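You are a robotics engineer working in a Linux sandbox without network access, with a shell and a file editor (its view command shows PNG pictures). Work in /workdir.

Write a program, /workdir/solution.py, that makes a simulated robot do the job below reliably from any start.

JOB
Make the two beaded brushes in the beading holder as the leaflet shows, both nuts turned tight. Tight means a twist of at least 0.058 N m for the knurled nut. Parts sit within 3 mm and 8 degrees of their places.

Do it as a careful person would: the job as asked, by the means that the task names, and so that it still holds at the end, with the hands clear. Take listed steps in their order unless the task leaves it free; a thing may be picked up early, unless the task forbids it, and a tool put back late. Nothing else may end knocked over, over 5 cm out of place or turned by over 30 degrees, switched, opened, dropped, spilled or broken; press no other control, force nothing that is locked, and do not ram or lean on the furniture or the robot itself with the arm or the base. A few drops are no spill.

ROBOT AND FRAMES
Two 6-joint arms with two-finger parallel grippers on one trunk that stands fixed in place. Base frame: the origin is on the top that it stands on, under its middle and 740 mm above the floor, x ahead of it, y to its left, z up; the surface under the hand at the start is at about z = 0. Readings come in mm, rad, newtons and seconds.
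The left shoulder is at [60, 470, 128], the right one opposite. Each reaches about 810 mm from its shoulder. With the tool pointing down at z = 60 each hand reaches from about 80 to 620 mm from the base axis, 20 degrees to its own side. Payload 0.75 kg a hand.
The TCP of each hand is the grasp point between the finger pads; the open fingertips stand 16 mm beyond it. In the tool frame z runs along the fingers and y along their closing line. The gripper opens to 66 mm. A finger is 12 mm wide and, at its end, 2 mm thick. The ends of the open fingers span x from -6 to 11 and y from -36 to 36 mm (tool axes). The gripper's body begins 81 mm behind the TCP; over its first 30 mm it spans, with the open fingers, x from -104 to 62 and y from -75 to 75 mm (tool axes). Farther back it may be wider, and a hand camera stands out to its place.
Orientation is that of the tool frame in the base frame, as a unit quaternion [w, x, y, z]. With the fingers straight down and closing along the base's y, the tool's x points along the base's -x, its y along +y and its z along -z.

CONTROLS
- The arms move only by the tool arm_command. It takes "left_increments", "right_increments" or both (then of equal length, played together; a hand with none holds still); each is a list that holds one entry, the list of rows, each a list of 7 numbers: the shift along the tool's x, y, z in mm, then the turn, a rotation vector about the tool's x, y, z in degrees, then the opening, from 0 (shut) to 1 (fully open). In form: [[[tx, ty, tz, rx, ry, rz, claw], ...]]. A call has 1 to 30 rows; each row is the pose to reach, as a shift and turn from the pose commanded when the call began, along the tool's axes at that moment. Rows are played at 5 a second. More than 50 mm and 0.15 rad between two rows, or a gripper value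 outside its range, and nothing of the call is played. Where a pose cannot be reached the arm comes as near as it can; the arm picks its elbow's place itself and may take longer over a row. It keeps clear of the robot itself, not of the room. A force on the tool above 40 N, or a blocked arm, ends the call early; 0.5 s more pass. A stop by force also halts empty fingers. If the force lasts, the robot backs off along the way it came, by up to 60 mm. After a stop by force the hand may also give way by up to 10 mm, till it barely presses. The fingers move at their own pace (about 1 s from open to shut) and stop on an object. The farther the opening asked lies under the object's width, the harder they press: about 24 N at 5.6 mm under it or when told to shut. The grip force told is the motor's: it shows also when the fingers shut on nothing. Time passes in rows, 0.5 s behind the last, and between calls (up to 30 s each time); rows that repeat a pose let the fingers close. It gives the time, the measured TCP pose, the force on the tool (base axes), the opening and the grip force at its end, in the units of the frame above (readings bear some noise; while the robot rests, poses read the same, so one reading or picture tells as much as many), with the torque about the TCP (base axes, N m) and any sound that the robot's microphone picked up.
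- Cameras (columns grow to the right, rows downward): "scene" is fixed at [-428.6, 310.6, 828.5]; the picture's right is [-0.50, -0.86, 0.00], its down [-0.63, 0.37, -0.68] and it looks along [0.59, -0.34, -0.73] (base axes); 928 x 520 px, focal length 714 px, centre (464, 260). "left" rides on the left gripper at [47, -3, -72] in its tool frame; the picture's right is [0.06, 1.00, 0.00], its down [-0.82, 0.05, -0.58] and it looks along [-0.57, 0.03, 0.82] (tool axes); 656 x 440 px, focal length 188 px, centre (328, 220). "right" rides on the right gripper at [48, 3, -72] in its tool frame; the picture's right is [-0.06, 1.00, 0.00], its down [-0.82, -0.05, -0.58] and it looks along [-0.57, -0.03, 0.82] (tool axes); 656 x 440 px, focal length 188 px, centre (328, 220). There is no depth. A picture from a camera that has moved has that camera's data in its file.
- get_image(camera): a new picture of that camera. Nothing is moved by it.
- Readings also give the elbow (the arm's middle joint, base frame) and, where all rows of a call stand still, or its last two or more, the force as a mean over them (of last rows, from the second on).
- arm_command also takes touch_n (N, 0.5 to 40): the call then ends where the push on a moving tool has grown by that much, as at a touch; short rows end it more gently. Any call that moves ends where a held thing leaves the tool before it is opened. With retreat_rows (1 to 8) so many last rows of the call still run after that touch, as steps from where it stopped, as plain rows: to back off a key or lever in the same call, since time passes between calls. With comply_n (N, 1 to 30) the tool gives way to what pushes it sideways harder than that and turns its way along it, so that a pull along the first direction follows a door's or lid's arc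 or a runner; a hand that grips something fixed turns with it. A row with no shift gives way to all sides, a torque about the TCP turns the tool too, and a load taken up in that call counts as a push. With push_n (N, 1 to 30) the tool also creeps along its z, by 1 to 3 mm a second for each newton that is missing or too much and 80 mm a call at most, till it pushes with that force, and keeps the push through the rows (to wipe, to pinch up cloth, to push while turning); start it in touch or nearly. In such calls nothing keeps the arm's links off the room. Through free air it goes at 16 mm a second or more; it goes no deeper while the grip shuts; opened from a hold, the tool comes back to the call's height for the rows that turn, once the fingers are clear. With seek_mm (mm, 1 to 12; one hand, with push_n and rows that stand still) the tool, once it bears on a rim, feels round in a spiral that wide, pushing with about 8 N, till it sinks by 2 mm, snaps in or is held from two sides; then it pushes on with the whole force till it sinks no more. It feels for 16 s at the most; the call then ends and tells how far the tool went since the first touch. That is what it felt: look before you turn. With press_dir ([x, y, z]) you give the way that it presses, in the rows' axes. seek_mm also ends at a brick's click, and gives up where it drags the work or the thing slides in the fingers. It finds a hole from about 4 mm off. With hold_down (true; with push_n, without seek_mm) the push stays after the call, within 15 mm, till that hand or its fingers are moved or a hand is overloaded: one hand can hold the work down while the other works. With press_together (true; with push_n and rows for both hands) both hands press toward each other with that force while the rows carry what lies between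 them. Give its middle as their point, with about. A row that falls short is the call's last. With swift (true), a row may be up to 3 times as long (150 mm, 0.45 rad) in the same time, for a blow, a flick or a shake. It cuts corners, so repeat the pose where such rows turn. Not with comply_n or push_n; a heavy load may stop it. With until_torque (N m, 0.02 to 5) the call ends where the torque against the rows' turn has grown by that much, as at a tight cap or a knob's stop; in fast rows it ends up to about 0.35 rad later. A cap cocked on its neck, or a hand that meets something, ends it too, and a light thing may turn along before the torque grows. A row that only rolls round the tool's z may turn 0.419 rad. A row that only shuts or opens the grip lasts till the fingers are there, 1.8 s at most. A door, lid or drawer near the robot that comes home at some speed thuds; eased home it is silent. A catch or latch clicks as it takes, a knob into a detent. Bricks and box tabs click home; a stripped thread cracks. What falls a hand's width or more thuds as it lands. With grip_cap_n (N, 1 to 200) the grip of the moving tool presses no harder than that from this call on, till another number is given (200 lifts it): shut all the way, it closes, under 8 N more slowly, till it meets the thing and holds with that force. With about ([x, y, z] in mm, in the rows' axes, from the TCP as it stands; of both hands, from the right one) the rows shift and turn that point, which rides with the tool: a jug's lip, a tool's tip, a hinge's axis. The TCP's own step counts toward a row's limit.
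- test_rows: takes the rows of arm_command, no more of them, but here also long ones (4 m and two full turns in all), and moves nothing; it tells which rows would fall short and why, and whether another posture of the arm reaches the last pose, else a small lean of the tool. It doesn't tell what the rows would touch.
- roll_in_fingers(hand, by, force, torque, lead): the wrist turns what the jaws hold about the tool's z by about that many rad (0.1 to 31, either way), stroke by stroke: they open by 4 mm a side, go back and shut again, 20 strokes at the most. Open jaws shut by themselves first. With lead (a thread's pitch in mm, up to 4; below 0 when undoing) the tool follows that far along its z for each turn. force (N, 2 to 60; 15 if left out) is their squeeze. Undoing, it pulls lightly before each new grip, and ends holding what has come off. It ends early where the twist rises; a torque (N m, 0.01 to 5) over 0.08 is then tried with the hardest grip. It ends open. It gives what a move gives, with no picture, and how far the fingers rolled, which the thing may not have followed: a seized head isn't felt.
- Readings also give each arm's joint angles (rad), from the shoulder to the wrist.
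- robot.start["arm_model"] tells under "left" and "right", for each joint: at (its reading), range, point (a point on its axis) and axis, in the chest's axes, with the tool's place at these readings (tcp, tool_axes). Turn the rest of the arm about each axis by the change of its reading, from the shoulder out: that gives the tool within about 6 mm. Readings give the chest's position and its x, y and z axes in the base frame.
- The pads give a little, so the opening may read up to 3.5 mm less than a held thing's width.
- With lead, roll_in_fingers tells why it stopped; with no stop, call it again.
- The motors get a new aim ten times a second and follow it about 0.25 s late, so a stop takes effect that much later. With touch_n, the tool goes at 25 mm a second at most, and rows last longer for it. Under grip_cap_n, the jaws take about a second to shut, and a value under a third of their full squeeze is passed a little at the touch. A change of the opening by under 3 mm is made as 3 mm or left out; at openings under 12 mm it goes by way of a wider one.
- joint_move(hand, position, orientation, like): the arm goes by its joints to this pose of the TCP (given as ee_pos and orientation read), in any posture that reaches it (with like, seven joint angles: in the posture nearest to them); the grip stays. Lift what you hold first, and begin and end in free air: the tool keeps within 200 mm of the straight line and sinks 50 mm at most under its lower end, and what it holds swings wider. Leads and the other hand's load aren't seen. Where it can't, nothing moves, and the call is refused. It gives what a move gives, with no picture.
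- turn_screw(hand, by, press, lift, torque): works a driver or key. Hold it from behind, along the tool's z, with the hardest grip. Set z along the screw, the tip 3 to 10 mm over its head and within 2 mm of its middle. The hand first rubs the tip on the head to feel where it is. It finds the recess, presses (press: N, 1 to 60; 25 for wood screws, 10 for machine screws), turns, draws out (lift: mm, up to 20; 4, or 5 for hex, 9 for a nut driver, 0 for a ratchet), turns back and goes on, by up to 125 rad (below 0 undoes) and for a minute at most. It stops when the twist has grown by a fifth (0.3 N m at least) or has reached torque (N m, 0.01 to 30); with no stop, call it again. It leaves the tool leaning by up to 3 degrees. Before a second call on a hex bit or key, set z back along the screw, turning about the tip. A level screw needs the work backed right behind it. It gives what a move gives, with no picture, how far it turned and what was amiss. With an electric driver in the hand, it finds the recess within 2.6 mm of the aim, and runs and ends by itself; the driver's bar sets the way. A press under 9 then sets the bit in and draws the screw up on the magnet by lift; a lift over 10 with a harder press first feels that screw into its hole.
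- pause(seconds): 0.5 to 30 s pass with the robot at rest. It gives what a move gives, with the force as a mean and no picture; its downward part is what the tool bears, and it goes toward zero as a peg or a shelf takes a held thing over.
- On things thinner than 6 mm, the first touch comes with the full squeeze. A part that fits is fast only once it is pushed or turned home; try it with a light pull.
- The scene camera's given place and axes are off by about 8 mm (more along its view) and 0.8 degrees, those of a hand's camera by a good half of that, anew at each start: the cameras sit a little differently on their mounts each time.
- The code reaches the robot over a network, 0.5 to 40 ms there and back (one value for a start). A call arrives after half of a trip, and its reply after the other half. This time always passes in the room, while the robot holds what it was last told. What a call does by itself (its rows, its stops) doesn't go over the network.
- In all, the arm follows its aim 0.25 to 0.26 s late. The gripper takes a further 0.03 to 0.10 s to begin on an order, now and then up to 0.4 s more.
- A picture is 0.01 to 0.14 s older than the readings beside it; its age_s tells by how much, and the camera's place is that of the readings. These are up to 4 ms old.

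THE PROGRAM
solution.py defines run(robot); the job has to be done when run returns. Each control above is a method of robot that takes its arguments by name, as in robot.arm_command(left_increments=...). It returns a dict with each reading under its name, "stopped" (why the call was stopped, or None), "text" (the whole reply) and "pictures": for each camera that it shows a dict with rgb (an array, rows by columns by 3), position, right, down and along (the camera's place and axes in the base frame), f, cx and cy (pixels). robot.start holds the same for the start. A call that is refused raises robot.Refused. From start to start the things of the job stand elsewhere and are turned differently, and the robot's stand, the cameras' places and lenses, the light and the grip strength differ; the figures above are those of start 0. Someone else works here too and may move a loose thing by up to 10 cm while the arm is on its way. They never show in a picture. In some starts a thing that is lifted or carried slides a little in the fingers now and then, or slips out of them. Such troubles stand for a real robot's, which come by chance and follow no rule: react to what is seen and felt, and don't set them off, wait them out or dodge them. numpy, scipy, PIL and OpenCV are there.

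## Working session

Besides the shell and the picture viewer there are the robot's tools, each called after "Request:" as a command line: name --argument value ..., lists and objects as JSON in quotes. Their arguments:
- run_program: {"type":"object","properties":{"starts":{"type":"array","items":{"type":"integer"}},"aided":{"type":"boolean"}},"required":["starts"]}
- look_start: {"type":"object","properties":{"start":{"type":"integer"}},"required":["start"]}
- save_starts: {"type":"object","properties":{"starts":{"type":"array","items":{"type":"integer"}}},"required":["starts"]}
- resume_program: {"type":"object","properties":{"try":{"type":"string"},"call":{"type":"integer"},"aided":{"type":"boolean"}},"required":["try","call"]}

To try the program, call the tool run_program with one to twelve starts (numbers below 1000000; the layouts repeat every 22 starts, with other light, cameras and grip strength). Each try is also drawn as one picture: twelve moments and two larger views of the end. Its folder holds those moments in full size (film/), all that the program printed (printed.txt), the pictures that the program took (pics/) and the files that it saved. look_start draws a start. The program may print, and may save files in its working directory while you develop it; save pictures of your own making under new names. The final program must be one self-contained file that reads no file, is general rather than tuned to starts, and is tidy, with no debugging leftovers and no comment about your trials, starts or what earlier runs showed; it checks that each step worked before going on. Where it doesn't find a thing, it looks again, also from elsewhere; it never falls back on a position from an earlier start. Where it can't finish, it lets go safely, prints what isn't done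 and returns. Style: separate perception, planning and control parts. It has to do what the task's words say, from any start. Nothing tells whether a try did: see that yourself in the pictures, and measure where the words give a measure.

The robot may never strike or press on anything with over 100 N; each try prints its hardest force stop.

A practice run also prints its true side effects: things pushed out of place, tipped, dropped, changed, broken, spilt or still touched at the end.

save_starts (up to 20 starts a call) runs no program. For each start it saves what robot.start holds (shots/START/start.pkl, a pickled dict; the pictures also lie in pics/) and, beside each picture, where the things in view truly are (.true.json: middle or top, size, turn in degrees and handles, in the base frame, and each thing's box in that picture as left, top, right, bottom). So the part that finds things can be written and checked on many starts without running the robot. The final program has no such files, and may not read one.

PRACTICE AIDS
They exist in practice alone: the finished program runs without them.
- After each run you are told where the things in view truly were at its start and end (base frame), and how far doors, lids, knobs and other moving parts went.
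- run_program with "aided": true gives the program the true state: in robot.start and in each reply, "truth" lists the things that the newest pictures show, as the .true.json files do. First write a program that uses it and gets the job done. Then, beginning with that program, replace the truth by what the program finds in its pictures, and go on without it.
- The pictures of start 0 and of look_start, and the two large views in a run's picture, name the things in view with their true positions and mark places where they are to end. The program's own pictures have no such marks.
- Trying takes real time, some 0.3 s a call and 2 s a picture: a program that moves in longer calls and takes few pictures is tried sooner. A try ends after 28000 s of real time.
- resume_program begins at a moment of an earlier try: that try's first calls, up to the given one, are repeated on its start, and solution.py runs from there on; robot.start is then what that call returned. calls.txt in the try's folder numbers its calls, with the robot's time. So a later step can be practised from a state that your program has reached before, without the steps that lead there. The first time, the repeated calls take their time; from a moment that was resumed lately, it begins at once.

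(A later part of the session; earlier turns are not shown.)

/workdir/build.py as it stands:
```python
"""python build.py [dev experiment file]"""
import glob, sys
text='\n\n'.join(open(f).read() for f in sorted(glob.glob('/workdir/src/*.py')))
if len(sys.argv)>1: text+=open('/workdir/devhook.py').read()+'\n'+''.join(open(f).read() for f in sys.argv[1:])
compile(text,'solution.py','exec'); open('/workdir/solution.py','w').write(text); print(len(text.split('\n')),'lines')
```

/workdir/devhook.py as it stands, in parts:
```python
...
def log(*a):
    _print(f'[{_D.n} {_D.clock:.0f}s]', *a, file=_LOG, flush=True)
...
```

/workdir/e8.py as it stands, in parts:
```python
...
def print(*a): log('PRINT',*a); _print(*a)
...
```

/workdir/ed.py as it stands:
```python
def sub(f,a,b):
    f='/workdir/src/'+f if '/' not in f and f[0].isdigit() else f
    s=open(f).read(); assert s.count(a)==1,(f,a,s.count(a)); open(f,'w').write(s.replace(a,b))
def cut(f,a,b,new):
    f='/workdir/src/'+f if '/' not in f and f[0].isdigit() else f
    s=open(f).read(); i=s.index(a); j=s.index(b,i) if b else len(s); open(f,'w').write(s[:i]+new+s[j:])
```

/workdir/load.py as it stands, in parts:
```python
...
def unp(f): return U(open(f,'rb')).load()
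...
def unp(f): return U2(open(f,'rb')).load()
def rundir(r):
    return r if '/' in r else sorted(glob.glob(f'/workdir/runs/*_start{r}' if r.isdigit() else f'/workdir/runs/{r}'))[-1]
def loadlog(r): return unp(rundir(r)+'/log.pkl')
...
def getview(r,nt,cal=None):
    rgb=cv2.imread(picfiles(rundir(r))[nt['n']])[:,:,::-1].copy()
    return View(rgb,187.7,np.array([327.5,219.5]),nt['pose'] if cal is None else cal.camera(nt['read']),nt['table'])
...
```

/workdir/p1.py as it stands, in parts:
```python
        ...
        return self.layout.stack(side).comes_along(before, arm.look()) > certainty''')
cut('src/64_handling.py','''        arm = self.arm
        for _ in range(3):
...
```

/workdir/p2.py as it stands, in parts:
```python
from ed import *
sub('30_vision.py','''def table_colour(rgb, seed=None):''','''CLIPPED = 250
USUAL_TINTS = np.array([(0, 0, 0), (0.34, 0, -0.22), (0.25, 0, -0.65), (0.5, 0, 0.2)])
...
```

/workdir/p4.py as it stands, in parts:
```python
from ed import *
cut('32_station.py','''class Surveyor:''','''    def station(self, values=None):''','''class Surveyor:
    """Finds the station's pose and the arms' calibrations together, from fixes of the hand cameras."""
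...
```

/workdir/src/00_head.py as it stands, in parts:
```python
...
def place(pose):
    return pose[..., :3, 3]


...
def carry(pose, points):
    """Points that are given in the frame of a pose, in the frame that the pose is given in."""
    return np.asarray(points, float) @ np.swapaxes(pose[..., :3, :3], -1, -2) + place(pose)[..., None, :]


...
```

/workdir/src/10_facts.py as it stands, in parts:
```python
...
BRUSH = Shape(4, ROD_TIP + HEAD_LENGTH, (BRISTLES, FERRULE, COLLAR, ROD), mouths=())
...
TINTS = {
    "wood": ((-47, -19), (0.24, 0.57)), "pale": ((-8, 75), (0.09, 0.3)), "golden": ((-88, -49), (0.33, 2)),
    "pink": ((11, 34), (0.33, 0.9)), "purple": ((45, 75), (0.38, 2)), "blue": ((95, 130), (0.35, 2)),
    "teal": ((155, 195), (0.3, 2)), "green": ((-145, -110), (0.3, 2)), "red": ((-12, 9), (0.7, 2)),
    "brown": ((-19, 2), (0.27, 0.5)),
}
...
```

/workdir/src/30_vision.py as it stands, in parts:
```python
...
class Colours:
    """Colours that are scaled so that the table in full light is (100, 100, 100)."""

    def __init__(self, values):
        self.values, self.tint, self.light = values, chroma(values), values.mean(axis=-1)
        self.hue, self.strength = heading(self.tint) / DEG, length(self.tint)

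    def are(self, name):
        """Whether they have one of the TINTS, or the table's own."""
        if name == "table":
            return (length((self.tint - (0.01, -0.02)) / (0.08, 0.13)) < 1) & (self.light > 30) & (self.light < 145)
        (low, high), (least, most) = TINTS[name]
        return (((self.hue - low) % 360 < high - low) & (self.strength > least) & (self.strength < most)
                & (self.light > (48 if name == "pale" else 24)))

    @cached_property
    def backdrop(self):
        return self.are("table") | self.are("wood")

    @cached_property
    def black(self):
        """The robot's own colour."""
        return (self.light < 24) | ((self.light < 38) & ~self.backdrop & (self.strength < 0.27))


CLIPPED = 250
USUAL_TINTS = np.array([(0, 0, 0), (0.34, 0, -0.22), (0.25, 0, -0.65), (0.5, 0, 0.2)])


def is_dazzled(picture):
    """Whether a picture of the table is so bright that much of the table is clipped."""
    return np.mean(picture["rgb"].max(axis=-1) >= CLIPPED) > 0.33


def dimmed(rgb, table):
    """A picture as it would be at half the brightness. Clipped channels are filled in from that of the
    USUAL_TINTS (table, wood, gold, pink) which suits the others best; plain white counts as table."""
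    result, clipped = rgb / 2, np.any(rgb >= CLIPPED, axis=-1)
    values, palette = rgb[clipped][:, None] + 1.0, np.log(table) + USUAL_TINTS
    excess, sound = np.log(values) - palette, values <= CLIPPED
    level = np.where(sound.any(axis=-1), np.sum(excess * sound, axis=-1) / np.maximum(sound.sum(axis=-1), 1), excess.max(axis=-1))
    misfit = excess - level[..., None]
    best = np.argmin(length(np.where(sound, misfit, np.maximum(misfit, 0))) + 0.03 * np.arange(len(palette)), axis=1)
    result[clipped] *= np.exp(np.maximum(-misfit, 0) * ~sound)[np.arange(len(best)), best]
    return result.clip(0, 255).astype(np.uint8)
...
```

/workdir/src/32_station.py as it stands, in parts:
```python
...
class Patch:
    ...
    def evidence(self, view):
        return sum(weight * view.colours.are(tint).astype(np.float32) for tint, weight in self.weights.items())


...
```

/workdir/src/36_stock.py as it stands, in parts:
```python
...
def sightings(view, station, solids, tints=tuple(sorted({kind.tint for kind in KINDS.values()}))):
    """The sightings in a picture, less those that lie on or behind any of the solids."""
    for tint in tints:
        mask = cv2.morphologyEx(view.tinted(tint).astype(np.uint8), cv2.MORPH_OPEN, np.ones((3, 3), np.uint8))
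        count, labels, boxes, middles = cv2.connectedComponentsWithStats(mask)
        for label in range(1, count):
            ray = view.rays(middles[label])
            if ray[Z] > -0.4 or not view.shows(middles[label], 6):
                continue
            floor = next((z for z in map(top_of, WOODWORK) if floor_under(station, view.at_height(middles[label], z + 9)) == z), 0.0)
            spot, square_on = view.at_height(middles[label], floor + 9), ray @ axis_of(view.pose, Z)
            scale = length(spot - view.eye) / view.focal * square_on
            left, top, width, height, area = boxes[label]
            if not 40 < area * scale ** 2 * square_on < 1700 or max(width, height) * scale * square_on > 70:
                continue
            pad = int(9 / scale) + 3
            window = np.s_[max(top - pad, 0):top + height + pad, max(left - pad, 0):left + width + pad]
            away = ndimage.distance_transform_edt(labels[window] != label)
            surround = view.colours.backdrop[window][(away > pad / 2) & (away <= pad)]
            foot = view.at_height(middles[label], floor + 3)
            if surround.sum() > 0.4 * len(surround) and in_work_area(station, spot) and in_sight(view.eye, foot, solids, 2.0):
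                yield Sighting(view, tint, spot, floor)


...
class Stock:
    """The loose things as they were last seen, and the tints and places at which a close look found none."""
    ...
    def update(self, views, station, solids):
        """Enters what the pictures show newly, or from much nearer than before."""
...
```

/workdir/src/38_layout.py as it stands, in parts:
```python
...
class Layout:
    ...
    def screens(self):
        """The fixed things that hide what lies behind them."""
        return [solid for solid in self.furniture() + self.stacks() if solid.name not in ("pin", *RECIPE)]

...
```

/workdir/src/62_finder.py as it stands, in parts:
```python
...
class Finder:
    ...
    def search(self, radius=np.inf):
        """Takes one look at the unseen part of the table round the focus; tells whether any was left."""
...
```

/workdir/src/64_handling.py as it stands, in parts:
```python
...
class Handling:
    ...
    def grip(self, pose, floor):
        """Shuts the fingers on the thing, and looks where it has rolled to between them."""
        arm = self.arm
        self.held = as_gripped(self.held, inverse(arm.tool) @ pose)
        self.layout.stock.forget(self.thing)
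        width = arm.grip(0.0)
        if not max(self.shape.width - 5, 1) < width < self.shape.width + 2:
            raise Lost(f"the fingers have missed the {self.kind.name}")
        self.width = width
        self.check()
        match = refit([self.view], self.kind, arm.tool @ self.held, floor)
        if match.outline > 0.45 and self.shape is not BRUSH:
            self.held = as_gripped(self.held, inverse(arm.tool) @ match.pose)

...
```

```bash
cd /workdir && cat src/34_parts.py; dmesg 2>/dev/null | tail -5; ls -la --time-style=full-iso runs/036_start15*/log.txt runs/036_start15*/calls.txt runs/036_start14*/calls.txt; cat /sys/fs/cgroup/memory.max 2>/dev/null
```

```text
# ======================================================================================================
# PERCEPTION: fitting shapes to pictures
# ======================================================================================================

class Silhouette:
    """The convex outline of one piece of a shape in a picture."""

    def __init__(self, corners, pixels, tint, depth):
        hull = cv2.convexHull(pixels.astype(np.float32), returnPoints=False)[:, 0]
        loop = np.r_[hull, hull[0]]
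        sides = np.diff(pixels[loop], axis=0)
        self.loop, self.tint, self.depth = corners[loop], tint, depth
        self.normals = unit(sides)[:, ::-1] * (1, -1)
        self.limits = np.sum(self.normals * pixels[hull], axis=1)
        self.run = np.r_[0, np.cumsum(length(sides))]

    def marks(self):
        """Points spread evenly along it, in the shape's frame, with the outward normals in the picture."""
        count = int(np.clip(self.run[-1] / 2, 24, 70))
        along = (np.arange(count) + 0.5) / count * self.run[-1]
        points = np.stack([np.interp(along, self.run, column) for column in self.loop.T], axis=-1)
        return points, self.normals[np.searchsorted(self.run, along) - 1]

    def covers(self, pixels):
        return (pixels @ self.normals.T - self.limits).max(axis=1) < 1


def outline(view, kind, pose, covers=()):
    """For each piece of a thing: its tint, the points of its outline that no nearer piece hides and no
    like piece surrounds, their pixels, and their normals. Covers are the corners of pieces in front of it."""
    eye, silhouettes = place(inverse(pose) @ view.pose), []
    in_front = [Silhouette(corners, view.project(corners), None, -np.inf) for corners in covers]
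    for corners, tint in zip(kind.pieces_seen_from(eye), kind.tints):
        pixels = view.project(carry(pose, corners))
        if not np.isnan(pixels).any():
            depth = np.abs(corners[:, Z].mean() - eye[Z]) - np.ptp(corners[:, Z]) / 2
            silhouettes.append(Silhouette(corners, pixels, tint, depth))
    for own in silhouettes:
        points, normals = own.marks()
        pixels = view.project(carry(pose, points))
        free = view.shows(pixels, 3)
        for other in silhouettes + in_front:
            if other is not own and (other.depth < own.depth or other.tint == own.tint):
                free &= ~other.covers(pixels + normals)
        if free.any():
            yield own.tint, points[free], pixels[free], normals[free]


def contrast(first, second):
    """How much two colours differ; tint counts more than shade."""
    change = first - second
    along = np.sum(change * unit(first + second), axis=-1)
    return np.sqrt((0.3 * along) ** 2 + np.maximum(np.sum(change ** 2, axis=-1) - along ** 2, 0))


def outline_edges(view, tint, pixels, normals, reach):
    """Offsets from an outline to the edges at which a thing stands out from the table or the wood, or
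    else at which its tint ends; and which of the outline's points are not lost to the black robot."""
    offsets, (inner, before, after, outer) = profiles(view, pixels, normals, reach)
    inner, outer, strength = Colours(inner), Colours(outer), contrast(before, after)
    stands_out = (length(inner.tint - outer.tint) > 0.07) | (inner.light > 1.25 * outer.light)
    on_backdrop = best_edges(offsets, strength, stands_out & outer.backdrop & (inner.light > 20), 2.0)
    on_clutter = best_edges(offsets, strength, inner.are(tint) & ~outer.are(tint) & ~outer.black, 3.0)
    open_to_view = ~outer.black[:, len(offsets) // 2]
    return np.where(open_to_view, np.where(np.isnan(on_backdrop), on_clutter, on_backdrop), np.nan), open_to_view


def find_bore(view, pixel, radius, reach):
    """The darkest spot of a bore's size near a pixel, and how dark it is against its surround (0 to 1)."""
    steps = np.arange(-np.ceil(reach + 2.5 * radius), np.ceil(reach + 2.5 * radius) + 0.1, 0.5)
    offsets = grid(steps, steps).reshape(len(steps), len(steps), 2)
    light = sample(view.colour, pixel + offsets).max(axis=-1)
    size = 2 * int(2.4 * radius) + 1
    closed = cv2.morphologyEx(light, cv2.MORPH_CLOSE, cv2.getStructuringElement(cv2.MORPH_ELLIPSE, (size + 6, size + 6)))
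    depth = 1 - (light + 5) / (closed + 5)
    smooth = cv2.GaussianBlur(depth, (0, 0), radius) * (length(offsets) <= reach)
    peak = np.unravel_index(np.argmax(smooth), smooth.shape)
    middle = offsets[peak]
    for _ in range(3):
        weights = np.clip(depth / (smooth[peak] + 1e-6) - 0.35, 0, 0.4) * (length(offsets - middle) < 1.5 * radius) + 1e-9
        middle = np.tensordot(weights, offsets, 2) / weights.sum()
    return pixel + middle, float(smooth[peak])


@dataclass
class End:
    """The end of a part that faces a camera, and the darkest spot that the picture shows near it."""
    view: View
    point: np.ndarray
    has_bore: bool
    pixel: np.ndarray
    darkness: float

    @classmethod
    def seen(cls, view, shape, pose, reach):
        facing = axis_of(pose, Z) @ unit(view.eye - place(pose))
        point = np.sign(facing) * (shape.height / 2 - BORE_MOUTH_DEPTH) * UP
        pixel = view.project(carry(pose, [point]))[0]
        if shape is BRUSH or abs(facing) < 0.45 or not view.shows(pixel):
            return None
        radius = BORE_RADIUS * view.focal / length(place(pose) - view.eye)
        return cls(view, point, np.sign(facing) in shape.mouths, *find_bore(view, pixel, radius, reach))

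    def miss(self, pose):
        return self.view.project(carry(pose, [self.point]))[..., 0, :] - self.pixel

    def support(self, pose):
        dark = np.clip((self.darkness - 0.25) / 0.2, -1, 1)
        return (dark if length(self.miss(pose)) < 2 else -1.0) if self.has_bore else -dark


def displaced(pose, steps):
    """A pose shifted, and turned about its own middle, along the axes of the frame it is given in."""
    return shift(*place(pose)) @ nudge(steps) @ shift(*-place(pose)) @ pose


@dataclass
class Match:
    """How a kind of thing fits the pictures: its pose, the share of its outline that lies on edges, and
    the support for its bore being where the pose has it, from -1 to 1."""
    kind: Kind
    pose: np.ndarray
    outline: float = 0.0
    bore: float = 0.0

    @property
    def score(self):
        return self.outline + 0.3 * self.bore

    @property
    def is_likely(self):
        """A clear bore makes up for an outline that is partly lost, as it is on a wall that mirrors the table."""
        return self.outline + 0.15 * max(self.bore, 0) > 0.3


def fit_shape(views, kind, pose, spread, floor=None, reaches=(6, 3, 2), covers=()):
    """Moves a thing until it fits the pictures. Spread tells how far the pose may be off; a thing that
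    rests on a floor keeps in touch with that height."""
    values, prior, shape = np.zeros(6), np.diag(np.array(spread, float) ** -2), kind.shape
    for reach in reaches:
        current, edges, open_count = displaced(pose, values), [], 0
        for view in views:
            for tint, points, pixels, normals in outline(view, kind, current, covers):
                found, open_to_view = outline_edges(view, tint, pixels, normals, reach)
                good, open_count = np.isfinite(found), open_count + open_to_view.sum()
                edges.append((view, points[good], (pixels + found[:, None] * normals)[good], normals[good]))
        edge_count = sum(len(edge[1]) for edge in edges)
        if edge_count < 4:
            return Match(kind, pose)
        ends = [end for end in (End.seen(view, shape, current, reach + 1) for view in views) if end]

        def residuals(steps):
            poses = displaced(pose, steps)
            rows = [np.sum((view.project(carry(poses, points)) - pixels) * normals, axis=-1)
                    for view, points, pixels, normals in edges]
            rows += [np.tile(end.miss(poses), 5) for end in ends if end.has_bore and end.darkness > 0.3]
            if floor is not None:
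                rows.append(np.tile((place(poses)[:, Z] - shape.reach_down(poses) - floor)[:, None], 30))
            return np.concatenate(rows, axis=-1)

        values, errors, _ = robust_fit(residuals, values, prior, 0.3 * reach, rounds=3)
    pose = displaced(pose, values)
    on_edges = np.exp(-0.5 * (errors[:edge_count] / 0.7) ** 2).sum()
    return Match(kind, pose, on_edges / (open_count + 4), sum(end.support(pose) for end in ends) / max(len(ends), 1))


def inner_points(corners):
    """Points well inside a piece."""
    middle = corners.mean(axis=0)
    return middle + (corners[::max(len(corners) // 24, 1)] - middle) * 0.7


def tint_share(views, kind, poses, piece=0):
    """How much of a piece of a thing shows its tint where these poses have it."""
    points = carry(poses, inner_points(kind.shape.pieces[piece]))
    shown = sum(sample(view.tinted(kind.tints[piece]), view.project(points)).sum(axis=-1) for view in views)
    return shown / (sum(sample(~view.colours.black, view.project(points)).sum(axis=-1) for view in views) + 3)


# ======================================================================================================
# PERCEPTION: telling loose things apart
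# ======================================================================================================

def is_upright(kind, pose):
    """Whether a part stands ready to go onto a rod."""
    return max(-mouth * pose[Z, Z] for mouth in kind.shape.mouths or (0,)) > np.cos(6 * DEG)


def standing_turns(shape):
    if shape is NUT:
        return turn(Y, np.array([0, np.pi]))
    return turn(Z, np.arange(0, 90, 22.5) * DEG if shape is CUBE else np.zeros(1))


def lying_turns(shape):
    return turn(Z, np.arange(0, 360 if shape is NUT else 180, 22.5) * DEG) @ turn(Y, np.pi / 2)


def leaning_turns(shape):
    return turn(Z, np.arange(0, 360, 45) * DEG) @ turn(Y, 30 * DEG)


def refit(views, kind, pose, floor):
    """Fits a thing anew that is known to lie about so. Only what leans on something may change its slant."""
    shape, slanting = kind.shape, 3 * DEG < np.arcsin(min(abs(pose[Z, Z]), 1)) < 87 * DEG
    if shape is BRUSH:
        return fit_shape(views, kind, pose, (5, 5, 0.3, 0.004, 0.004, 0.1), None, (8, 5, 3, 2))
    spin = 0.3 if shape is CUBE or abs(pose[Z, Z]) < 0.99 else 0.001
    if slanting:
        return fit_shape(views, kind, pose, (5, 5, 3, 0.3, 0.3, spin))
    return fit_shape(views, kind, pose, (5, 5, 1, 0.003, 0.003, spin), floor)


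def golden_support(views, match):
    """How far the colour inside a golden part speaks for its kind: the yellow bead is plain and vivid."""
    if match.kind.tint != "golden":
        return 0.0
    inside = carry(match.pose, inner_points(match.kind.shape.corners))
    tints = chroma(np.vstack([sample(view.colour, view.project(inside)) for view in views]))
    yellowness = (-np.median(tints.sum(axis=1)) - 0.45) / 0.1
    return 0.1 * np.clip(yellowness, -1, 1) * (1 if match.kind.shape is BARREL else -1)


def identify_part(views, tint, spot, floor):
    """The match that explains best what lies at a place: standing, lying or, with several views, leaning."""
    kinds = [kind for kind in KINDS.values() if kind.tint == tint and kind.shape is not BRUSH]
    stances = [(standing_turns, 0, 0.06), (lying_turns, 0, 0.0)] + [(leaning_turns, 2, -0.12)] * (len(views) > 1)
    ranked = []
    for turns_of, raised, favour in stances:
        for kind in kinds:
            for pose in kind.shape.resting(turns_of(kind.shape), spot[X], spot[Y], floor + raised):
                match = refit(views, kind, pose, floor)
                upside_down = match.pose[Z, Z] < -0.9
                ranked.append((match.score + golden_support(views, match) + favour - 0.2 * upside_down, match))
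        best = max(ranked, key=lambda entry: entry[0])[1]
        if best.outline > 0.5 and best.bore > 0.5 and (best.kind.shape is not NUT or turns_of is lying_turns):
            break
    return best


def identify_brush(views, kind, spot, floor, cradles):
    """The best match of a brush whose bristles are at a place, in a cradle or lying on the floor."""
    turns = turn(Z, np.arange(0, 360, 8) * DEG) @ BRUSH_LYING
    ferrules = spot - BRISTLES_MIDDLE * axis_of(turns, Z)
    poses = np.concatenate([cradles, BRUSH.resting(turns, ferrules[:, X], ferrules[:, Y], floor)])
    shares = np.minimum(tint_share(views, kind, poses, 0), 1.5 * tint_share(views, kind, poses, 1))
    shares[:len(cradles)] *= 1.3 * (length(carry(cradles, [BRISTLES_MIDDLE * UP])[:, 0] - spot) < 45)
    notches = carry(cradles, [55 * UP])[:, 0]
    shares[len(cradles):] *= length((carry(poses[len(cradles):], [55 * UP]) - notches)[..., :2]).min(axis=1) > 16
    matches = {i: refit(views, kind, poses[i], floor) for i in np.argsort(-shares)[:3] if shares[i] > 0.3}
    best = max(matches, key=lambda i: matches[i].outline + 0.15 * (i < len(cradles)), default=None)
    return matches.get(best, Match(kind, poses[0]))


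def is_certain(match, view_count):
    """Whether a match needs no further view: standing beads show at once, all else takes more."""
    if match is None or match.outline < 0.45:
        return False
    if match.kind.shape is BRUSH:
        return True
    return is_upright(match.kind, match.pose) and match.bore > 0.3 and view_count > (match.kind.shape is NUT)


def find_again(view, kind, pose, floor):
    """The match of a thing that should lie as it did; None if it doesn't."""
    match = refit([view], kind, pose, floor)
    return match if match.outline > 0.5 or (match.is_likely and tint_share([view], kind, match.pose) > 0.15) else None


def find_held(view, kind, guess):
    """The pose of a thing that may slide and pivot between the fingers, in the tool frame as the view is;
    None if it can't be made out."""
    spread = (3, 1, 3, 0.02, 0.1, 0.02) if kind.shape is BRUSH else (3, 0.4, 3, 0.01, 0.1, 0.01)
    match = fit_shape([view], kind, guess, spread, None, (8, 5, 3, 2))
    return match.pose if match.outline > 0.4 else None


def slide_between(view, shape, before, now):
    """The move of a held thing from one fit to another; None if fits differ that much anyway. Depth is
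    vague and counts for little, and so does the turn of a bead."""
    first, second = carry(np.array([before, now]), [BRISTLES_MIDDLE / 2 * UP * (shape is BRUSH)])[:, 0]
    ray, turned = unit(first - view.eye), np.eye(4)
    depth = (second - first) @ ray
    across = second - first - depth * ray
    if shape in (NUT, BRUSH):
        turned[:3, :3] = (now @ inverse(before))[:3, :3]
    if length(across) > (2.5 if shape is BRUSH else 1.7) or (shape is NUT and length(gap(before, now)[3:]) > 8 * DEG):
        return shift(*first + across + np.clip(depth / 2, -2.5, 2.5) * ray) @ turned @ shift(*-first)
    return None
-rw-r--r-- 1 agent agent 16468 1970-01-01 00:00:00.000000000 +0000 runs/036_start142/calls.txt
-rw-r--r-- 1 agent agent 15110 1970-01-01 00:00:00.000000000 +0000 runs/036_start143/calls.txt
-rw-r--r-- 1 agent agent 15096 1970-01-01 00:00:00.000000000 +0000 runs/036_start144/calls.txt
-rw-r--r-- 1 agent agent 13043 1970-01-01 00:00:00.000000000 +0000 runs/036_start145/calls.txt
-rw-r--r-- 1 agent agent 19734 1970-01-01 00:00:00.000000000 +0000 runs/036_start146/calls.txt
-rw-r--r-- 1 agent agent 13140 1970-01-01 00:00:00.000000000 +0000 runs/036_start147/calls.txt
-rw-r--r-- 1 agent agent 12480 1970-01-01 00:00:00.000000000 +0000 runs/036_start148/calls.txt
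-rw-r--r-- 1 agent agent 15402 1970-01-01 00:00:00.000000000 +0000 runs/036_start149/calls.txt
-rw-r--r-- 1 agent agent 14234 1970-01-01 00:00:00.000000000 +0000 runs/036_start150/calls.txt
-rw-r--r-- 1 agent agent 15003 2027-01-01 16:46:06.124705851 +0000 runs/036_start150/log.txt
-rw-r--r-- 1 agent agent 12870 1970-01-01 00:00:00.000000000 +0000 runs/036_start151/calls.txt
-rw-r--r-- 1 agent agent 12390 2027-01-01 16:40:44.496692286 +0000 runs/036_start151/log.txt
-rw-r--r-- 1 agent agent   931 1970-01-01 00:00:00.000000000 +0000 runs/036_start152/calls.txt
-rw-r--r-- 1 agent agent     0 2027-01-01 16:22:50.432646983 +0000 runs/036_start152/log.txt
-rw-r--r-- 1 agent agent 16440 1970-01-01 00:00:00.000000000 +0000 runs/036_start153/calls.txt
-rw-r--r-- 1 agent agent 17519 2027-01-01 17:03:39.092750264 +0000 runs/036_start153/log.txt
```

Request:
run_program --starts '[152]'

```text
start 152: the program ran to its end; ended at 970 s after 653 calls; force stops 0; side effects: none; picture: runs/037_start152/film.png
truly, at the start (base frame, mm): pink blush brush middle [172.0, -247.0, 26.0], turned -90.0 degrees; pink round bead middle [268.0, -43.0, 9.0], turned 79.0 degrees; gold disc bead middle [286.0, 413.0, 5.0], turned -115.0 degrees; white cube bead middle [87.0, -24.0, 8.0], turned -177.0 degrees; purple barrel bead middle [142.0, 104.0, 18.0], turned 151.0 degrees; brown contour brush middle [172.0, -323.0, 26.0], turned -90.0 degrees; teal cube bead middle [232.0, 386.0, 8.0], turned -65.0 degrees; yellow barrel bead middle [274.0, 328.0, 10.0], turned 21.0 degrees; silver disc bead middle [315.0, 27.0, 5.0], turned 128.0 degrees; blue round bead middle [253.0, 274.0, 9.0], turned -25.0 degrees; knurled nut middle [304.0, -252.0, 9.0], turned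 22.0 degrees; knurled nut middle [306.0, -120.0, 9.0], turned 103.0 degrees; leaflet middle [489.0, -45.0, 133.0], turned -82.0 degrees; green cube bead middle [194.0, 171.0, 16.0], turned -90.0 degrees; red round bead middle [136.0, 225.0, 17.0], turned -90.0 degrees; magnifying glass middle [665.0, 500.0, 9.0], turned -70.0 degrees
truly, at the end (base frame, mm): pink blush brush middle [166.0, -8.0, 76.0], turned 91.0 degrees; pink round bead middle [166.0, -8.0, 81.0], turned 95.0 degrees; gold disc bead middle [166.0, -8.0, 95.0], turned -179.0 degrees; white cube bead middle [166.0, -8.0, 108.0], turned 177.0 degrees; purple barrel bead middle [166.0, -8.0, 126.0], turned 150.0 degrees; brown contour brush middle [165.0, -91.0, 76.0], turned -91.0 degrees; teal cube bead middle [165.0, -91.0, 80.0], turned 93.0 degrees; silver disc bead middle [164.0, -91.0, 113.0], turned 138.0 degrees; blue round bead middle [164.0, -91.0, 127.0], turned -88.0 degrees; knurled nut middle [166.0, -8.0, 144.0], turned 100.0 degrees; knurled nut middle [165.0, -91.0, 144.0], turned -177.0 degrees; red round bead middle [136.0, 225.0, 17.0], turned -90.0 degrees; green cube bead middle [194.0, 171.0, 16.0], turned -90.0 degrees; notebook middle [625.0, -620.0, 7.0], turned -95.0 degrees; magnifying glass middle [665.0, 500.0, 9.0], turned -70.0 degrees
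The white cube bead seems to have slid in the fingers.
Trouble with the purple barrel bead: the purple barrel bead isn't where it was.
Both brushes are made.
calls 653 clock 970 real 949 rss 400 peak 400 MB
```

```bash
cd /workdir && grep -n "MB" runs/037_start152/log.txt | cut -c1-150
```

```text
1:[1 0s] furniture (np.float32(0.8841022), np.float32(0.67017)) rss 100 peak 166 MB
2:[45 70s] surveyed rss 223 peak 223 MB
3:[45 70s] finder rss 395 peak 394 MB
15:[64 105s] CHECKPOINT prep call 64 rss 395 peak 395 MB
16:[64 105s] CHECKPOINT left0 call 64 rss 395 peak 395 MB
27:[89 143s] CHECKPOINT right0 call 89 rss 395 peak 395 MB
38:[113 179s] CHECKPOINT left1 call 113 rss 396 peak 395 MB
49:[136 204s] CHECKPOINT right1 call 136 rss 396 peak 396 MB
60:[160 235s] CHECKPOINT left2 call 160 rss 396 peak 396 MB
71:[184 266s] CHECKPOINT right2 call 184 rss 396 peak 396 MB
82:[206 298s] CHECKPOINT left3 call 206 rss 396 peak 396 MB
93:[229 326s] CHECKPOINT right3 call 229 rss 396 peak 396 MB
104:[251 355s] CHECKPOINT left4 call 251 rss 397 peak 396 MB
119:[279 390s] CHECKPOINT right4 call 279 rss 397 peak 397 MB
130:[304 420s] CHECKPOINT left5 call 304 rss 397 peak 397 MB
164:[419 608s] CHECKPOINT right5 call 419 rss 398 peak 398 MB
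```

```bash
cd /workdir && cp -r src old/src_ctx9b && cat > p8.py <<'E'
from ed import *
cut('30_vision.py','''    @cached_property
    def colours(self):''','''    @property
    def eye(self)''','''    @cached_property
    def packed_areas(self):
        """Kept as bits, since many pictures are held at a time."""
        colours = Colours(cv2.GaussianBlur(self.colour, (0, 0), 0.7))
        areas = {name: colours.are(name) for name in ("table", *TINTS)} | dict(backdrop=colours.backdrop, black=colours.black)
        return {name: np.packbits(area, axis=-1) for name, area in areas.items()}

    def area(self, name):
        """Where the picture has one of the TINTS, or is table, backdrop or black."""
        return np.unpackbits(self.packed_areas[name], axis=-1, count=self.rgb.shape[1]).view(bool)

    @cached_property
    def glare(self):
        return (self.rgb[..., :2].min(axis=-1) > 205) & ~self.area("backdrop")

    @cached_property
    def gilded(self):
        """Glare with gold at its rim: a lamp that is mirrored in gold may look white."""
        _, labels = cv2.connectedComponents(self.glare.astype(np.uint8))
        rims = np.where(self.glare, 0, ndimage.maximum_filter(labels, 7)).ravel()
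        golden = np.bincount(rims, self.area("golden").ravel(), labels.max() + 1)
        is_gold = golden > 0.07 * np.bincount(rims, minlength=len(golden))
        return ndimage.maximum_filter(self.glare & is_gold[labels], 3)

    def tinted(self, name):
        """Where the picture shows things of one of the TINTS."""
        return self.area(name) | self.gilded if name == "golden" else self.area(name) & ~self.gilded

''')
sub('32_station.py','view.colours.are(tint)','view.area(tint)')
sub('34_parts.py','~view.colours.black','~view.area("black")')
sub('36_stock.py','view.colours.backdrop[window]','view.area("backdrop")[window]')
sub('38_layout.py','view.colours.black','view.area("black")')
E
python p8.py; grep -n "view\.colours\|self\.colours" src/*.py; cat > t75.py <<'E'
from load import *
import resource,time
r=rundir(sys.argv[1]); calls,notes=loadlog(r); V=[n for n in notes if n['kind']=='view'][:20]
job,_=unp(r+'/ck_prep.pkl'); lay=job.layout
views=[getview(r,n) for n in V]; t=time.time()
st=Stock(); st.update(views,lay.station,lay.screens())
print(round(time.time()-t,1),resource.getrusage(0).ru_maxrss//1024,[(t.kind.name,place(t.pose).round().tolist(),round(float(t.quality),2)) for t in st.things])
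E
python t75.py 037_start152; mv src src_new; cp -r old/src_ctx9b src; python t75.py 037_start152; rm -r src; mv src_new src
```

```text
5.9 227 [('brown contour brush', [160.0, -322.0, 26.0], 0.66), ('pink blush brush', [160.0, -246.0, 26.0], 0.61), ('pink round bead', [256.0, -46.0, 9.0], 1.17), ('red round bead', [126.0, 223.0, 17.0], 0.5), ('green cube bead', [184.0, 170.0, 18.0], 0.8), ('blue round bead', [244.0, 272.0, 9.0], 0.61), ('purple barrel bead', [132.0, 106.0, 21.0], 0.89), ('yellow barrel bead', [265.0, 325.0, 10.0], 1.07), ('silver disc bead', [71.0, -27.0, 12.0], 0.57), ('knurled nut', [300.0, -250.0, 8.0], 1.12), ('knurled nut', [302.0, -118.0, 9.0], 0.86), ('white cube bead', [144.0, -159.0, 8.0], 0.34), ('red round bead', [140.0, 212.0, 18.0], 0.76), ('knurled nut', [288.0, -254.0, 8.0], 0.82), ('white cube bead', [305.0, 23.0, 8.0], 0.48), ('green cube bead', [199.0, 154.0, 16.0], 0.82), ('blue round bead', [263.0, 259.0, 9.0], 0.9), ('purple barrel bead', [143.0, 82.0, 10.0], 0.71), ('silver disc bead', [191.0, -156.0, 12.0], 0.56), ('yellow barrel bead', [286.0, 314.0, 10.0], 1.03), ('teal cube bead', [243.0, 374.0, 8.0], 1.02), ('gold disc bead', [300.0, 400.0, 5.0], 1.19), ('white cube bead', [81.0, -46.0, 8.0], 0.71), ('knurled nut', [341.0, -128.0, 9.0], 1.06), ('white cube bead', [326.0, -5.0, 8.0], 0.65), ('white cube bead', [124.0, -27.0, 8.0], 0.68), ('teal cube bead', [225.0, 385.0, 8.0], 0.54)]
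6.2 395 [('brown contour brush', [160.0, -322.0, 26.0], 0.66), ('pink blush brush', [160.0, -246.0, 26.0], 0.61), ('pink round bead', [256.0, -46.0, 9.0], 1.17), ('red round bead', [126.0, 223.0, 17.0], 0.5), ('green cube bead', [184.0, 170.0, 18.0], 0.8), ('blue round bead', [244.0, 272.0, 9.0], 0.61), ('purple barrel bead', [132.0, 106.0, 21.0], 0.89), ('yellow barrel bead', [265.0, 325.0, 10.0], 1.07), ('silver disc bead', [71.0, -27.0, 12.0], 0.57), ('knurled nut', [300.0, -250.0, 8.0], 1.12), ('knurled nut', [302.0, -118.0, 9.0], 0.86), ('white cube bead', [144.0, -159.0, 8.0], 0.34), ('red round bead', [140.0, 212.0, 18.0], 0.76), ('knurled nut', [288.0, -254.0, 8.0], 0.82), ('white cube bead', [305.0, 23.0, 8.0], 0.48), ('green cube bead', [199.0, 154.0, 16.0], 0.82), ('blue round bead', [263.0, 259.0, 9.0], 0.9), ('purple barrel bead', [143.0, 82.0, 10.0], 0.71), ('silver disc bead', [191.0, -156.0, 12.0], 0.56), ('yellow barrel bead', [286.0, 314.0, 10.0], 1.03), ('teal cube bead', [243.0, 374.0, 8.0], 1.02), ('gold disc bead', [300.0, 400.0, 5.0], 1.19), ('white cube bead', [81.0, -46.0, 8.0], 0.71), ('knurled nut', [341.0, -128.0, 9.0], 1.06), ('white cube bead', [326.0, -5.0, 8.0], 0.65), ('white cube bead', [124.0, -27.0, 8.0], 0.68), ('teal cube bead', [225.0, 385.0, 8.0], 0.54)]
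```

```bash
cd /workdir && for s in 142 143 145 147 149 150 153; do echo "=== $s"; grep -B3 -A3 "PRINT Trouble.*\(way down\|reach\|missed\)" runs/036_start$s/log.txt | grep -v "held\|search" | cut -c1-175; done
```

```text
=== 142
[73 133s] inspect silver disc bead [84. -6.  4.] -> silver disc bead [83.  -4.7  5. ] q 0.95 no truth
[73 133s] == silver disc bead right cost 73 None take [86.7 -8.3 17.8] yaw -45 slant 5 put [  -6.6 -213.7   17.8] yaw -30 slant 5
[77 148s] again silver disc bead [82.7 -5.5  5. ] o 0.69 b 1.00 no truth [-0.3 -0.8  0.   0.  -0.  -0. ]
[78 148s] PRINT Trouble with the silver disc bead: the way down isn't free.
[85 163s] inspect silver disc bead [142. -27.  79.] -> None
=== 143
[291 510s] inspect knurled nut [ -41. -348.    9.] -> knurled nut [ -40.5 -347.7    8.3] q 1.02 no truth
[291 510s] == knurled nut right cost 18 left take [ -40.5 -347.7   18.3] yaw 165 slant 0 put [163.   -8.3 154.5] yaw 120 slant 0
[294 519s] again knurled nut [ -40.6 -347.4    8.5] o 0.80 b 1.00 no truth [-0.2  0.3  0.2 -0.  -0.  -0. ]
[295 519s] PRINT Trouble with the knurled nut: the way down isn't free.
[302 533s] inspect knurled nut [ -41. -347.    9.] -> knurled nut [ -40.1 -347.7    8.5] q 1.06 no truth
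[302 533s] == knurled nut right cost 50 left take [ -40.1 -347.7   18.5] yaw 90 slant 0 put [163.   -8.3 154.5] yaw 45 slant 0
[304 540s] again knurled nut [ -40.2 -347.6    8.5] o 0.79 b 1.00 no truth [-0.1  0.1 -0.  -0.   0.   0. ]
[305 540s] PRINT Trouble with the knurled nut: the way down isn't free.
[312 553s] inspect knurled nut [ -40. -348.    9.] -> knurled nut [ -40.3 -347.9    8.5] q 1.14 no truth
[312 553s] == knurled nut right cost 34 None take [ -45.8 -342.4   17.1] yaw 135 slant 22 put [  17.1 -164.4   17. ] yaw 135 slant 22
[314 560s] again knurled nut [ -40.7 -347.5    8.5] o 0.70 b 0.92 no truth [-0.4  0.4 -0.1  0.   0.   0. ]
=== 145
[297 511s] inspect knurled nut [  22. -336.    9.] -> knurled nut [  22.4 -335.6    8.3] q 1.07 no truth
[297 511s] == knurled nut right cost 47 None take [  22.1 -335.4   19.8] yaw -30 slant 22 put [ 24.  148.8  20. ] yaw 120 slant 22
[299 514s] again knurled nut [  22.  -335.4    8.6] o 0.77 b 0.79 no truth [-0.5  0.2  0.2  0.   0.   0. ]
[300 514s] PRINT Trouble with the knurled nut: the way down isn't free.
[306 530s] inspect knurled nut [  22. -335.    9.] -> knurled nut [  21.6 -335.7    8. ] q 1.00 no truth
[306 530s] == knurled nut right cost 47 None take [  22.9 -333.4   19.7] yaw -120 slant 32 put [ 24.5 146.6  20.1] yaw 105 slant 32
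[309 542s] again knurled nut [  22.3 -335.7    8.5] o 0.80 b 1.00 no truth [ 0.7 -0.   0.5 -0.  -0.  -0. ]
=== 147
[283 412s] inspect knurled nut [ -33. -343.    8.] -> knurled nut [ -33.  -342.7    8.7] q 1.03 no truth
[283 412s] == knurled nut right cost 18 left take [ -33.  -342.7   18.7] yaw 90 slant 0 put [161.3  -8.5 154.5] yaw 45 slant 0
[285 418s] again knurled nut [ -33.  -342.7    8.5] o 0.78 b 0.83 no truth [-0.   0.  -0.1 -0.  -0.  -0. ]
[286 418s] PRINT Trouble with the knurled nut: the way down isn't free.
[293 429s] inspect knurled nut [ -33. -343.    9.] -> knurled nut [ -33.  -342.8    8.8] q 1.06 no truth
[293 429s] == knurled nut right cost 50 left take [ -33.  -342.8   18.8] yaw 165 slant 0 put [161.3  -8.5 154.5] yaw 120 slant 0
[295 434s] again knurled nut [ -33.6 -342.4    8.5] o 0.75 b 0.91 no truth [-0.6  0.4 -0.2  0.  -0.  -0. ]
[296 434s] PRINT Trouble with the knurled nut: the way down isn't free.
[303 445s] inspect knurled nut [ -34. -342.    9.] -> knurled nut [ -33.1 -342.6    8.8] q 1.01 no truth
[303 445s] == knurled nut right cost 34 None take [ -38.6 -337.1   17.3] yaw 135 slant 22 put [  15.4 -164.6   17. ] yaw 135 slant 22
[306 452s] again knurled nut [ -33.4 -342.8    8.5] o 0.75 b 0.80 no truth [-0.3 -0.2 -0.3  0.   0.   0. ]
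=== 149
[448 777s] inspect knurled nut [ 149. -355.    8.] -> knurled nut [ 148.9 -355.1    8.5] q 1.10 no truth
[448 777s] == knurled nut right cost 44 right take [ 148.9 -355.1   18.5] yaw 15 slant 0 put [165.8 -42.8 154.5] yaw 45 slant 0
[449 784s] TEXT arm_command right hand out of reach, approached as far as the arm can: row 19 (row 19: the arm would meet the robot's body; short by 3.0 mm and 0.052 rad)
[449 784s] PRINT Trouble with the knurled nut: out of reach.
[456 798s] inspect knurled nut [ 149. -355.    8.] -> knurled nut [ 149.3 -355.     8.6] q 1.04 no truth
[456 798s] == knurled nut right cost 35 None take [ 153.2 -348.3   17.1] yaw 60 slant 22 put [  19.6 -154.5   17. ] yaw 135 slant 22
[458 806s] again knurled nut [ 148.9 -354.6    8.5] o 0.81 b 0.92 no truth [-0.4  0.4 -0.1  0.  -0.   0. ]
=== 150
[47 76s] == white cube bead left cost 71 None take [100.8 -17.   20.5] yaw 15 slant 10 put [288.2 217.   20.6] yaw 75 slant 10
[50 86s] again white cube bead [ 96.7 -16.5   7.9] o 0.76 b 1.00 no truth [-0.3 -0.6 -0.  -0.  -0.   1.1]
[55 91s] grip 0.0 18.9
[55 91s] PRINT Trouble with the white cube bead: the fingers have missed the white cube bead.
--
[293 501s] inspect blue round bead [159. 383.  17.] -> blue round bead [158.9 381.8  17. ] q 1.14 no truth
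[293 501s] == blue round bead left cost 11 right take [164.1 378.8  25.9] yaw -30 slant 12 put [169.6   9.1 135.9] yaw -30 slant 12
[295 504s] again blue round bead [159.6 382.   17. ] o 0.90 b 1.00 no truth [ 0.7  0.2  0.  -0.  -0.   0. ]
[296 504s] PRINT Trouble with the blue round bead: the way down isn't free.
[300 510s] inspect blue round bead [160. 382.  17.] -> blue round bead [158.7 382.3  17. ] q 1.11 no truth
[300 510s] == blue round bead left cost 15 right take [167.4 379.9  23.9] yaw -15 slant 32 put [173.5  12.  133.9] yaw -0 slant 32
[302 513s] again blue round bead [159.2 382.2  17. ] o 0.86 b 1.00 no truth [ 0.5 -0.1 -0.  -0.   0.   0. ]
[303 513s] PRINT Trouble with the blue round bead: the way down isn't free.
[307 520s] inspect blue round bead [159. 382.  17.] -> blue round bead [158.5 382.   17. ] q 1.11 no truth
[307 520s] == blue round bead left cost 25 right take [164.8 375.7  23.9] yaw -45 slant 32 put [173.5  12.  133.9] yaw -0 slant 32
[309 522s] again blue round bead [159.4 382.   17. ] o 0.88 b 1.00 no truth [ 0.9 -0.1 -0.  -0.  -0.  -0. ]
--
[329 557s] inspect knurled nut [ 21. -73.   9.] -> knurled nut [ 21.5 -72.8   8.6] q 0.96 no truth
[329 557s] == knurled nut right cost 44 None take [ 23.3 -74.6  20.3] yaw 135 slant 32 put [ 25.5 152.   20.1] yaw 105 slant 32
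[331 564s] again knurled nut [ 20.6 -73.1   8.6] o 0.79 b 0.82 no truth [-0.9 -0.3 -0.1  0.  -0.  -0. ]
[332 564s] PRINT Trouble with the knurled nut: the way down isn't free.
[338 579s] inspect knurled nut [ 21. -73.   9.] -> knurled nut [ 20.6 -73.1   8.6] q 1.16 no truth
[338 579s] == knurled nut right cost 49 None take [ 22.6 -80.6  17.1] yaw -75 slant 22 put [ 28.7 147.8  17. ] yaw -60 slant 22
[341 591s] again knurled nut [ 20.6 -72.9   8.5] o 0.81 b 1.00 no truth [ 0.   0.2 -0.1 -0.   0.  -0. ]
=== 153
[421 875s] inspect knurled nut [ 196. -397.    9.] -> knurled nut [ 195.9 -397.3    8.4] q 1.08 no truth
[421 875s] == knurled nut right cost 33 left take [ 195.9 -397.3   18.4] yaw 60 slant 0 put [116.5  -6.8 154.5] yaw 120 slant 0
[423 882s] again knurled nut [ 195.9 -397.4    8.5] o 0.79 b 1.00 no truth [-0.1 -0.1  0.2 -0.  -0.  -0. ]
[424 882s] PRINT Trouble with the knurled nut: the way down isn't free.
[431 895s] inspect knurled nut [ 196. -397.    9.] -> knurled nut [ 195.9 -397.6    8.5] q 0.97 no truth
[431 895s] == knurled nut right cost 34 None take [ 201.4 -392.1   17. ] yaw 45 slant 22 put [258.3 -42.1  17. ] yaw 75 slant 22
[434 903s] again knurled nut [ 195.8 -397.2    8.5] o 0.75 b 0.72 no truth [-0.1  0.4  0.   0.  -0.  -0. ]
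```

```bash
cd /workdir && cat > p9.py <<'E'
from ed import *
sub('64_handling.py','''        width = arm.grip(0.0)
        if not max(self.shape.width - 5, 1) < width < self.shape.width + 2:
''','''        width, usual = arm.grip(0.0), self.shape.width
        planned = usual if self.shape is BRUSH else np.ptp(carry(self.held, self.shape.corners)[:, Y])
        if not max(min(usual, planned) - 5, 1) < width < max(usual, planned) + 2:
''')
E
python p9.py; python build.py e8.py; cat > chk.py <<'E'
"""dev: summary of a batch"""
import glob,sys,re
for d in sorted(glob.glob(f'runs/{sys.argv[1]}_*')):
    try: L=open(d+'/log.txt').read().split('\n')
    except FileNotFoundError: continue
    tw=[re.search(r'\[([^\]]*)\] \d+$',l)[1].split(', ')[-3:]+[l.split()[4]] for l in L if ' twists ' in l]
    print(d[5:],'tw',[round(sum(map(float,t[:3]))/3-float(t[3]),2) for t in tw],'probeF',sum('PROBE' in l and 'False' in l for l in L),'cubeturn',sum('cube turning' in l for l in L),'mountF',sum('mounted' in l and 'False' in l for l in L),[l[:110] for l in L if 'STOPPED' in l and 'torque grew' not in l])
E
python chk.py 036
```

```text
3175 lines
036_start142 tw [0.12, 0.17, 0.14, 0.11, 0.11, 0.12] probeF 0 cubeturn 2 mountF 2 []
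036_start143 tw [0.15, 0.12, 0.17, 0.13, 0.15] probeF 0 cubeturn 1 mountF 1 []
036_start144 tw [0.12, 0.11, 0.12, 0.16, 0.11, 0.12, 0.12] probeF 0 cubeturn 2 mountF 2 []
036_start145 tw [0.12, 0.14, 0.11, 0.16] probeF 0 cubeturn 0 mountF 1 []
036_start146 tw [0.11, 0.11, 0.17, 0.16, 0.15, 0.12, 0.11, 0.13, 0.12, 0.16] probeF 0 cubeturn 2 mountF 2 []
036_start147 tw [0.13, 0.15, 0.12, 0.13] probeF 0 cubeturn 0 mountF 3 []
036_start148 tw [0.12, 0.17, 0.12, 0.16] probeF 0 cubeturn 0 mountF 2 []
036_start149 tw [0.14, 0.12, 0.15, 0.21, 0.1, 0.11, 0.13] probeF 0 cubeturn 1 mountF 2 []
036_start150 tw [0.13, 0.16, 0.11, 0.14] probeF 0 cubeturn 0 mountF 2 []
036_start151 tw [0.12, 0.11, 0.12, 0.19] probeF 0 cubeturn 0 mountF 1 []
036_start152 tw [] probeF 0 cubeturn 0 mountF 0 []
036_start153 tw [0.13, 0.17, 0.11, 0.17] probeF 0 cubeturn 0 mountF 2 []
```

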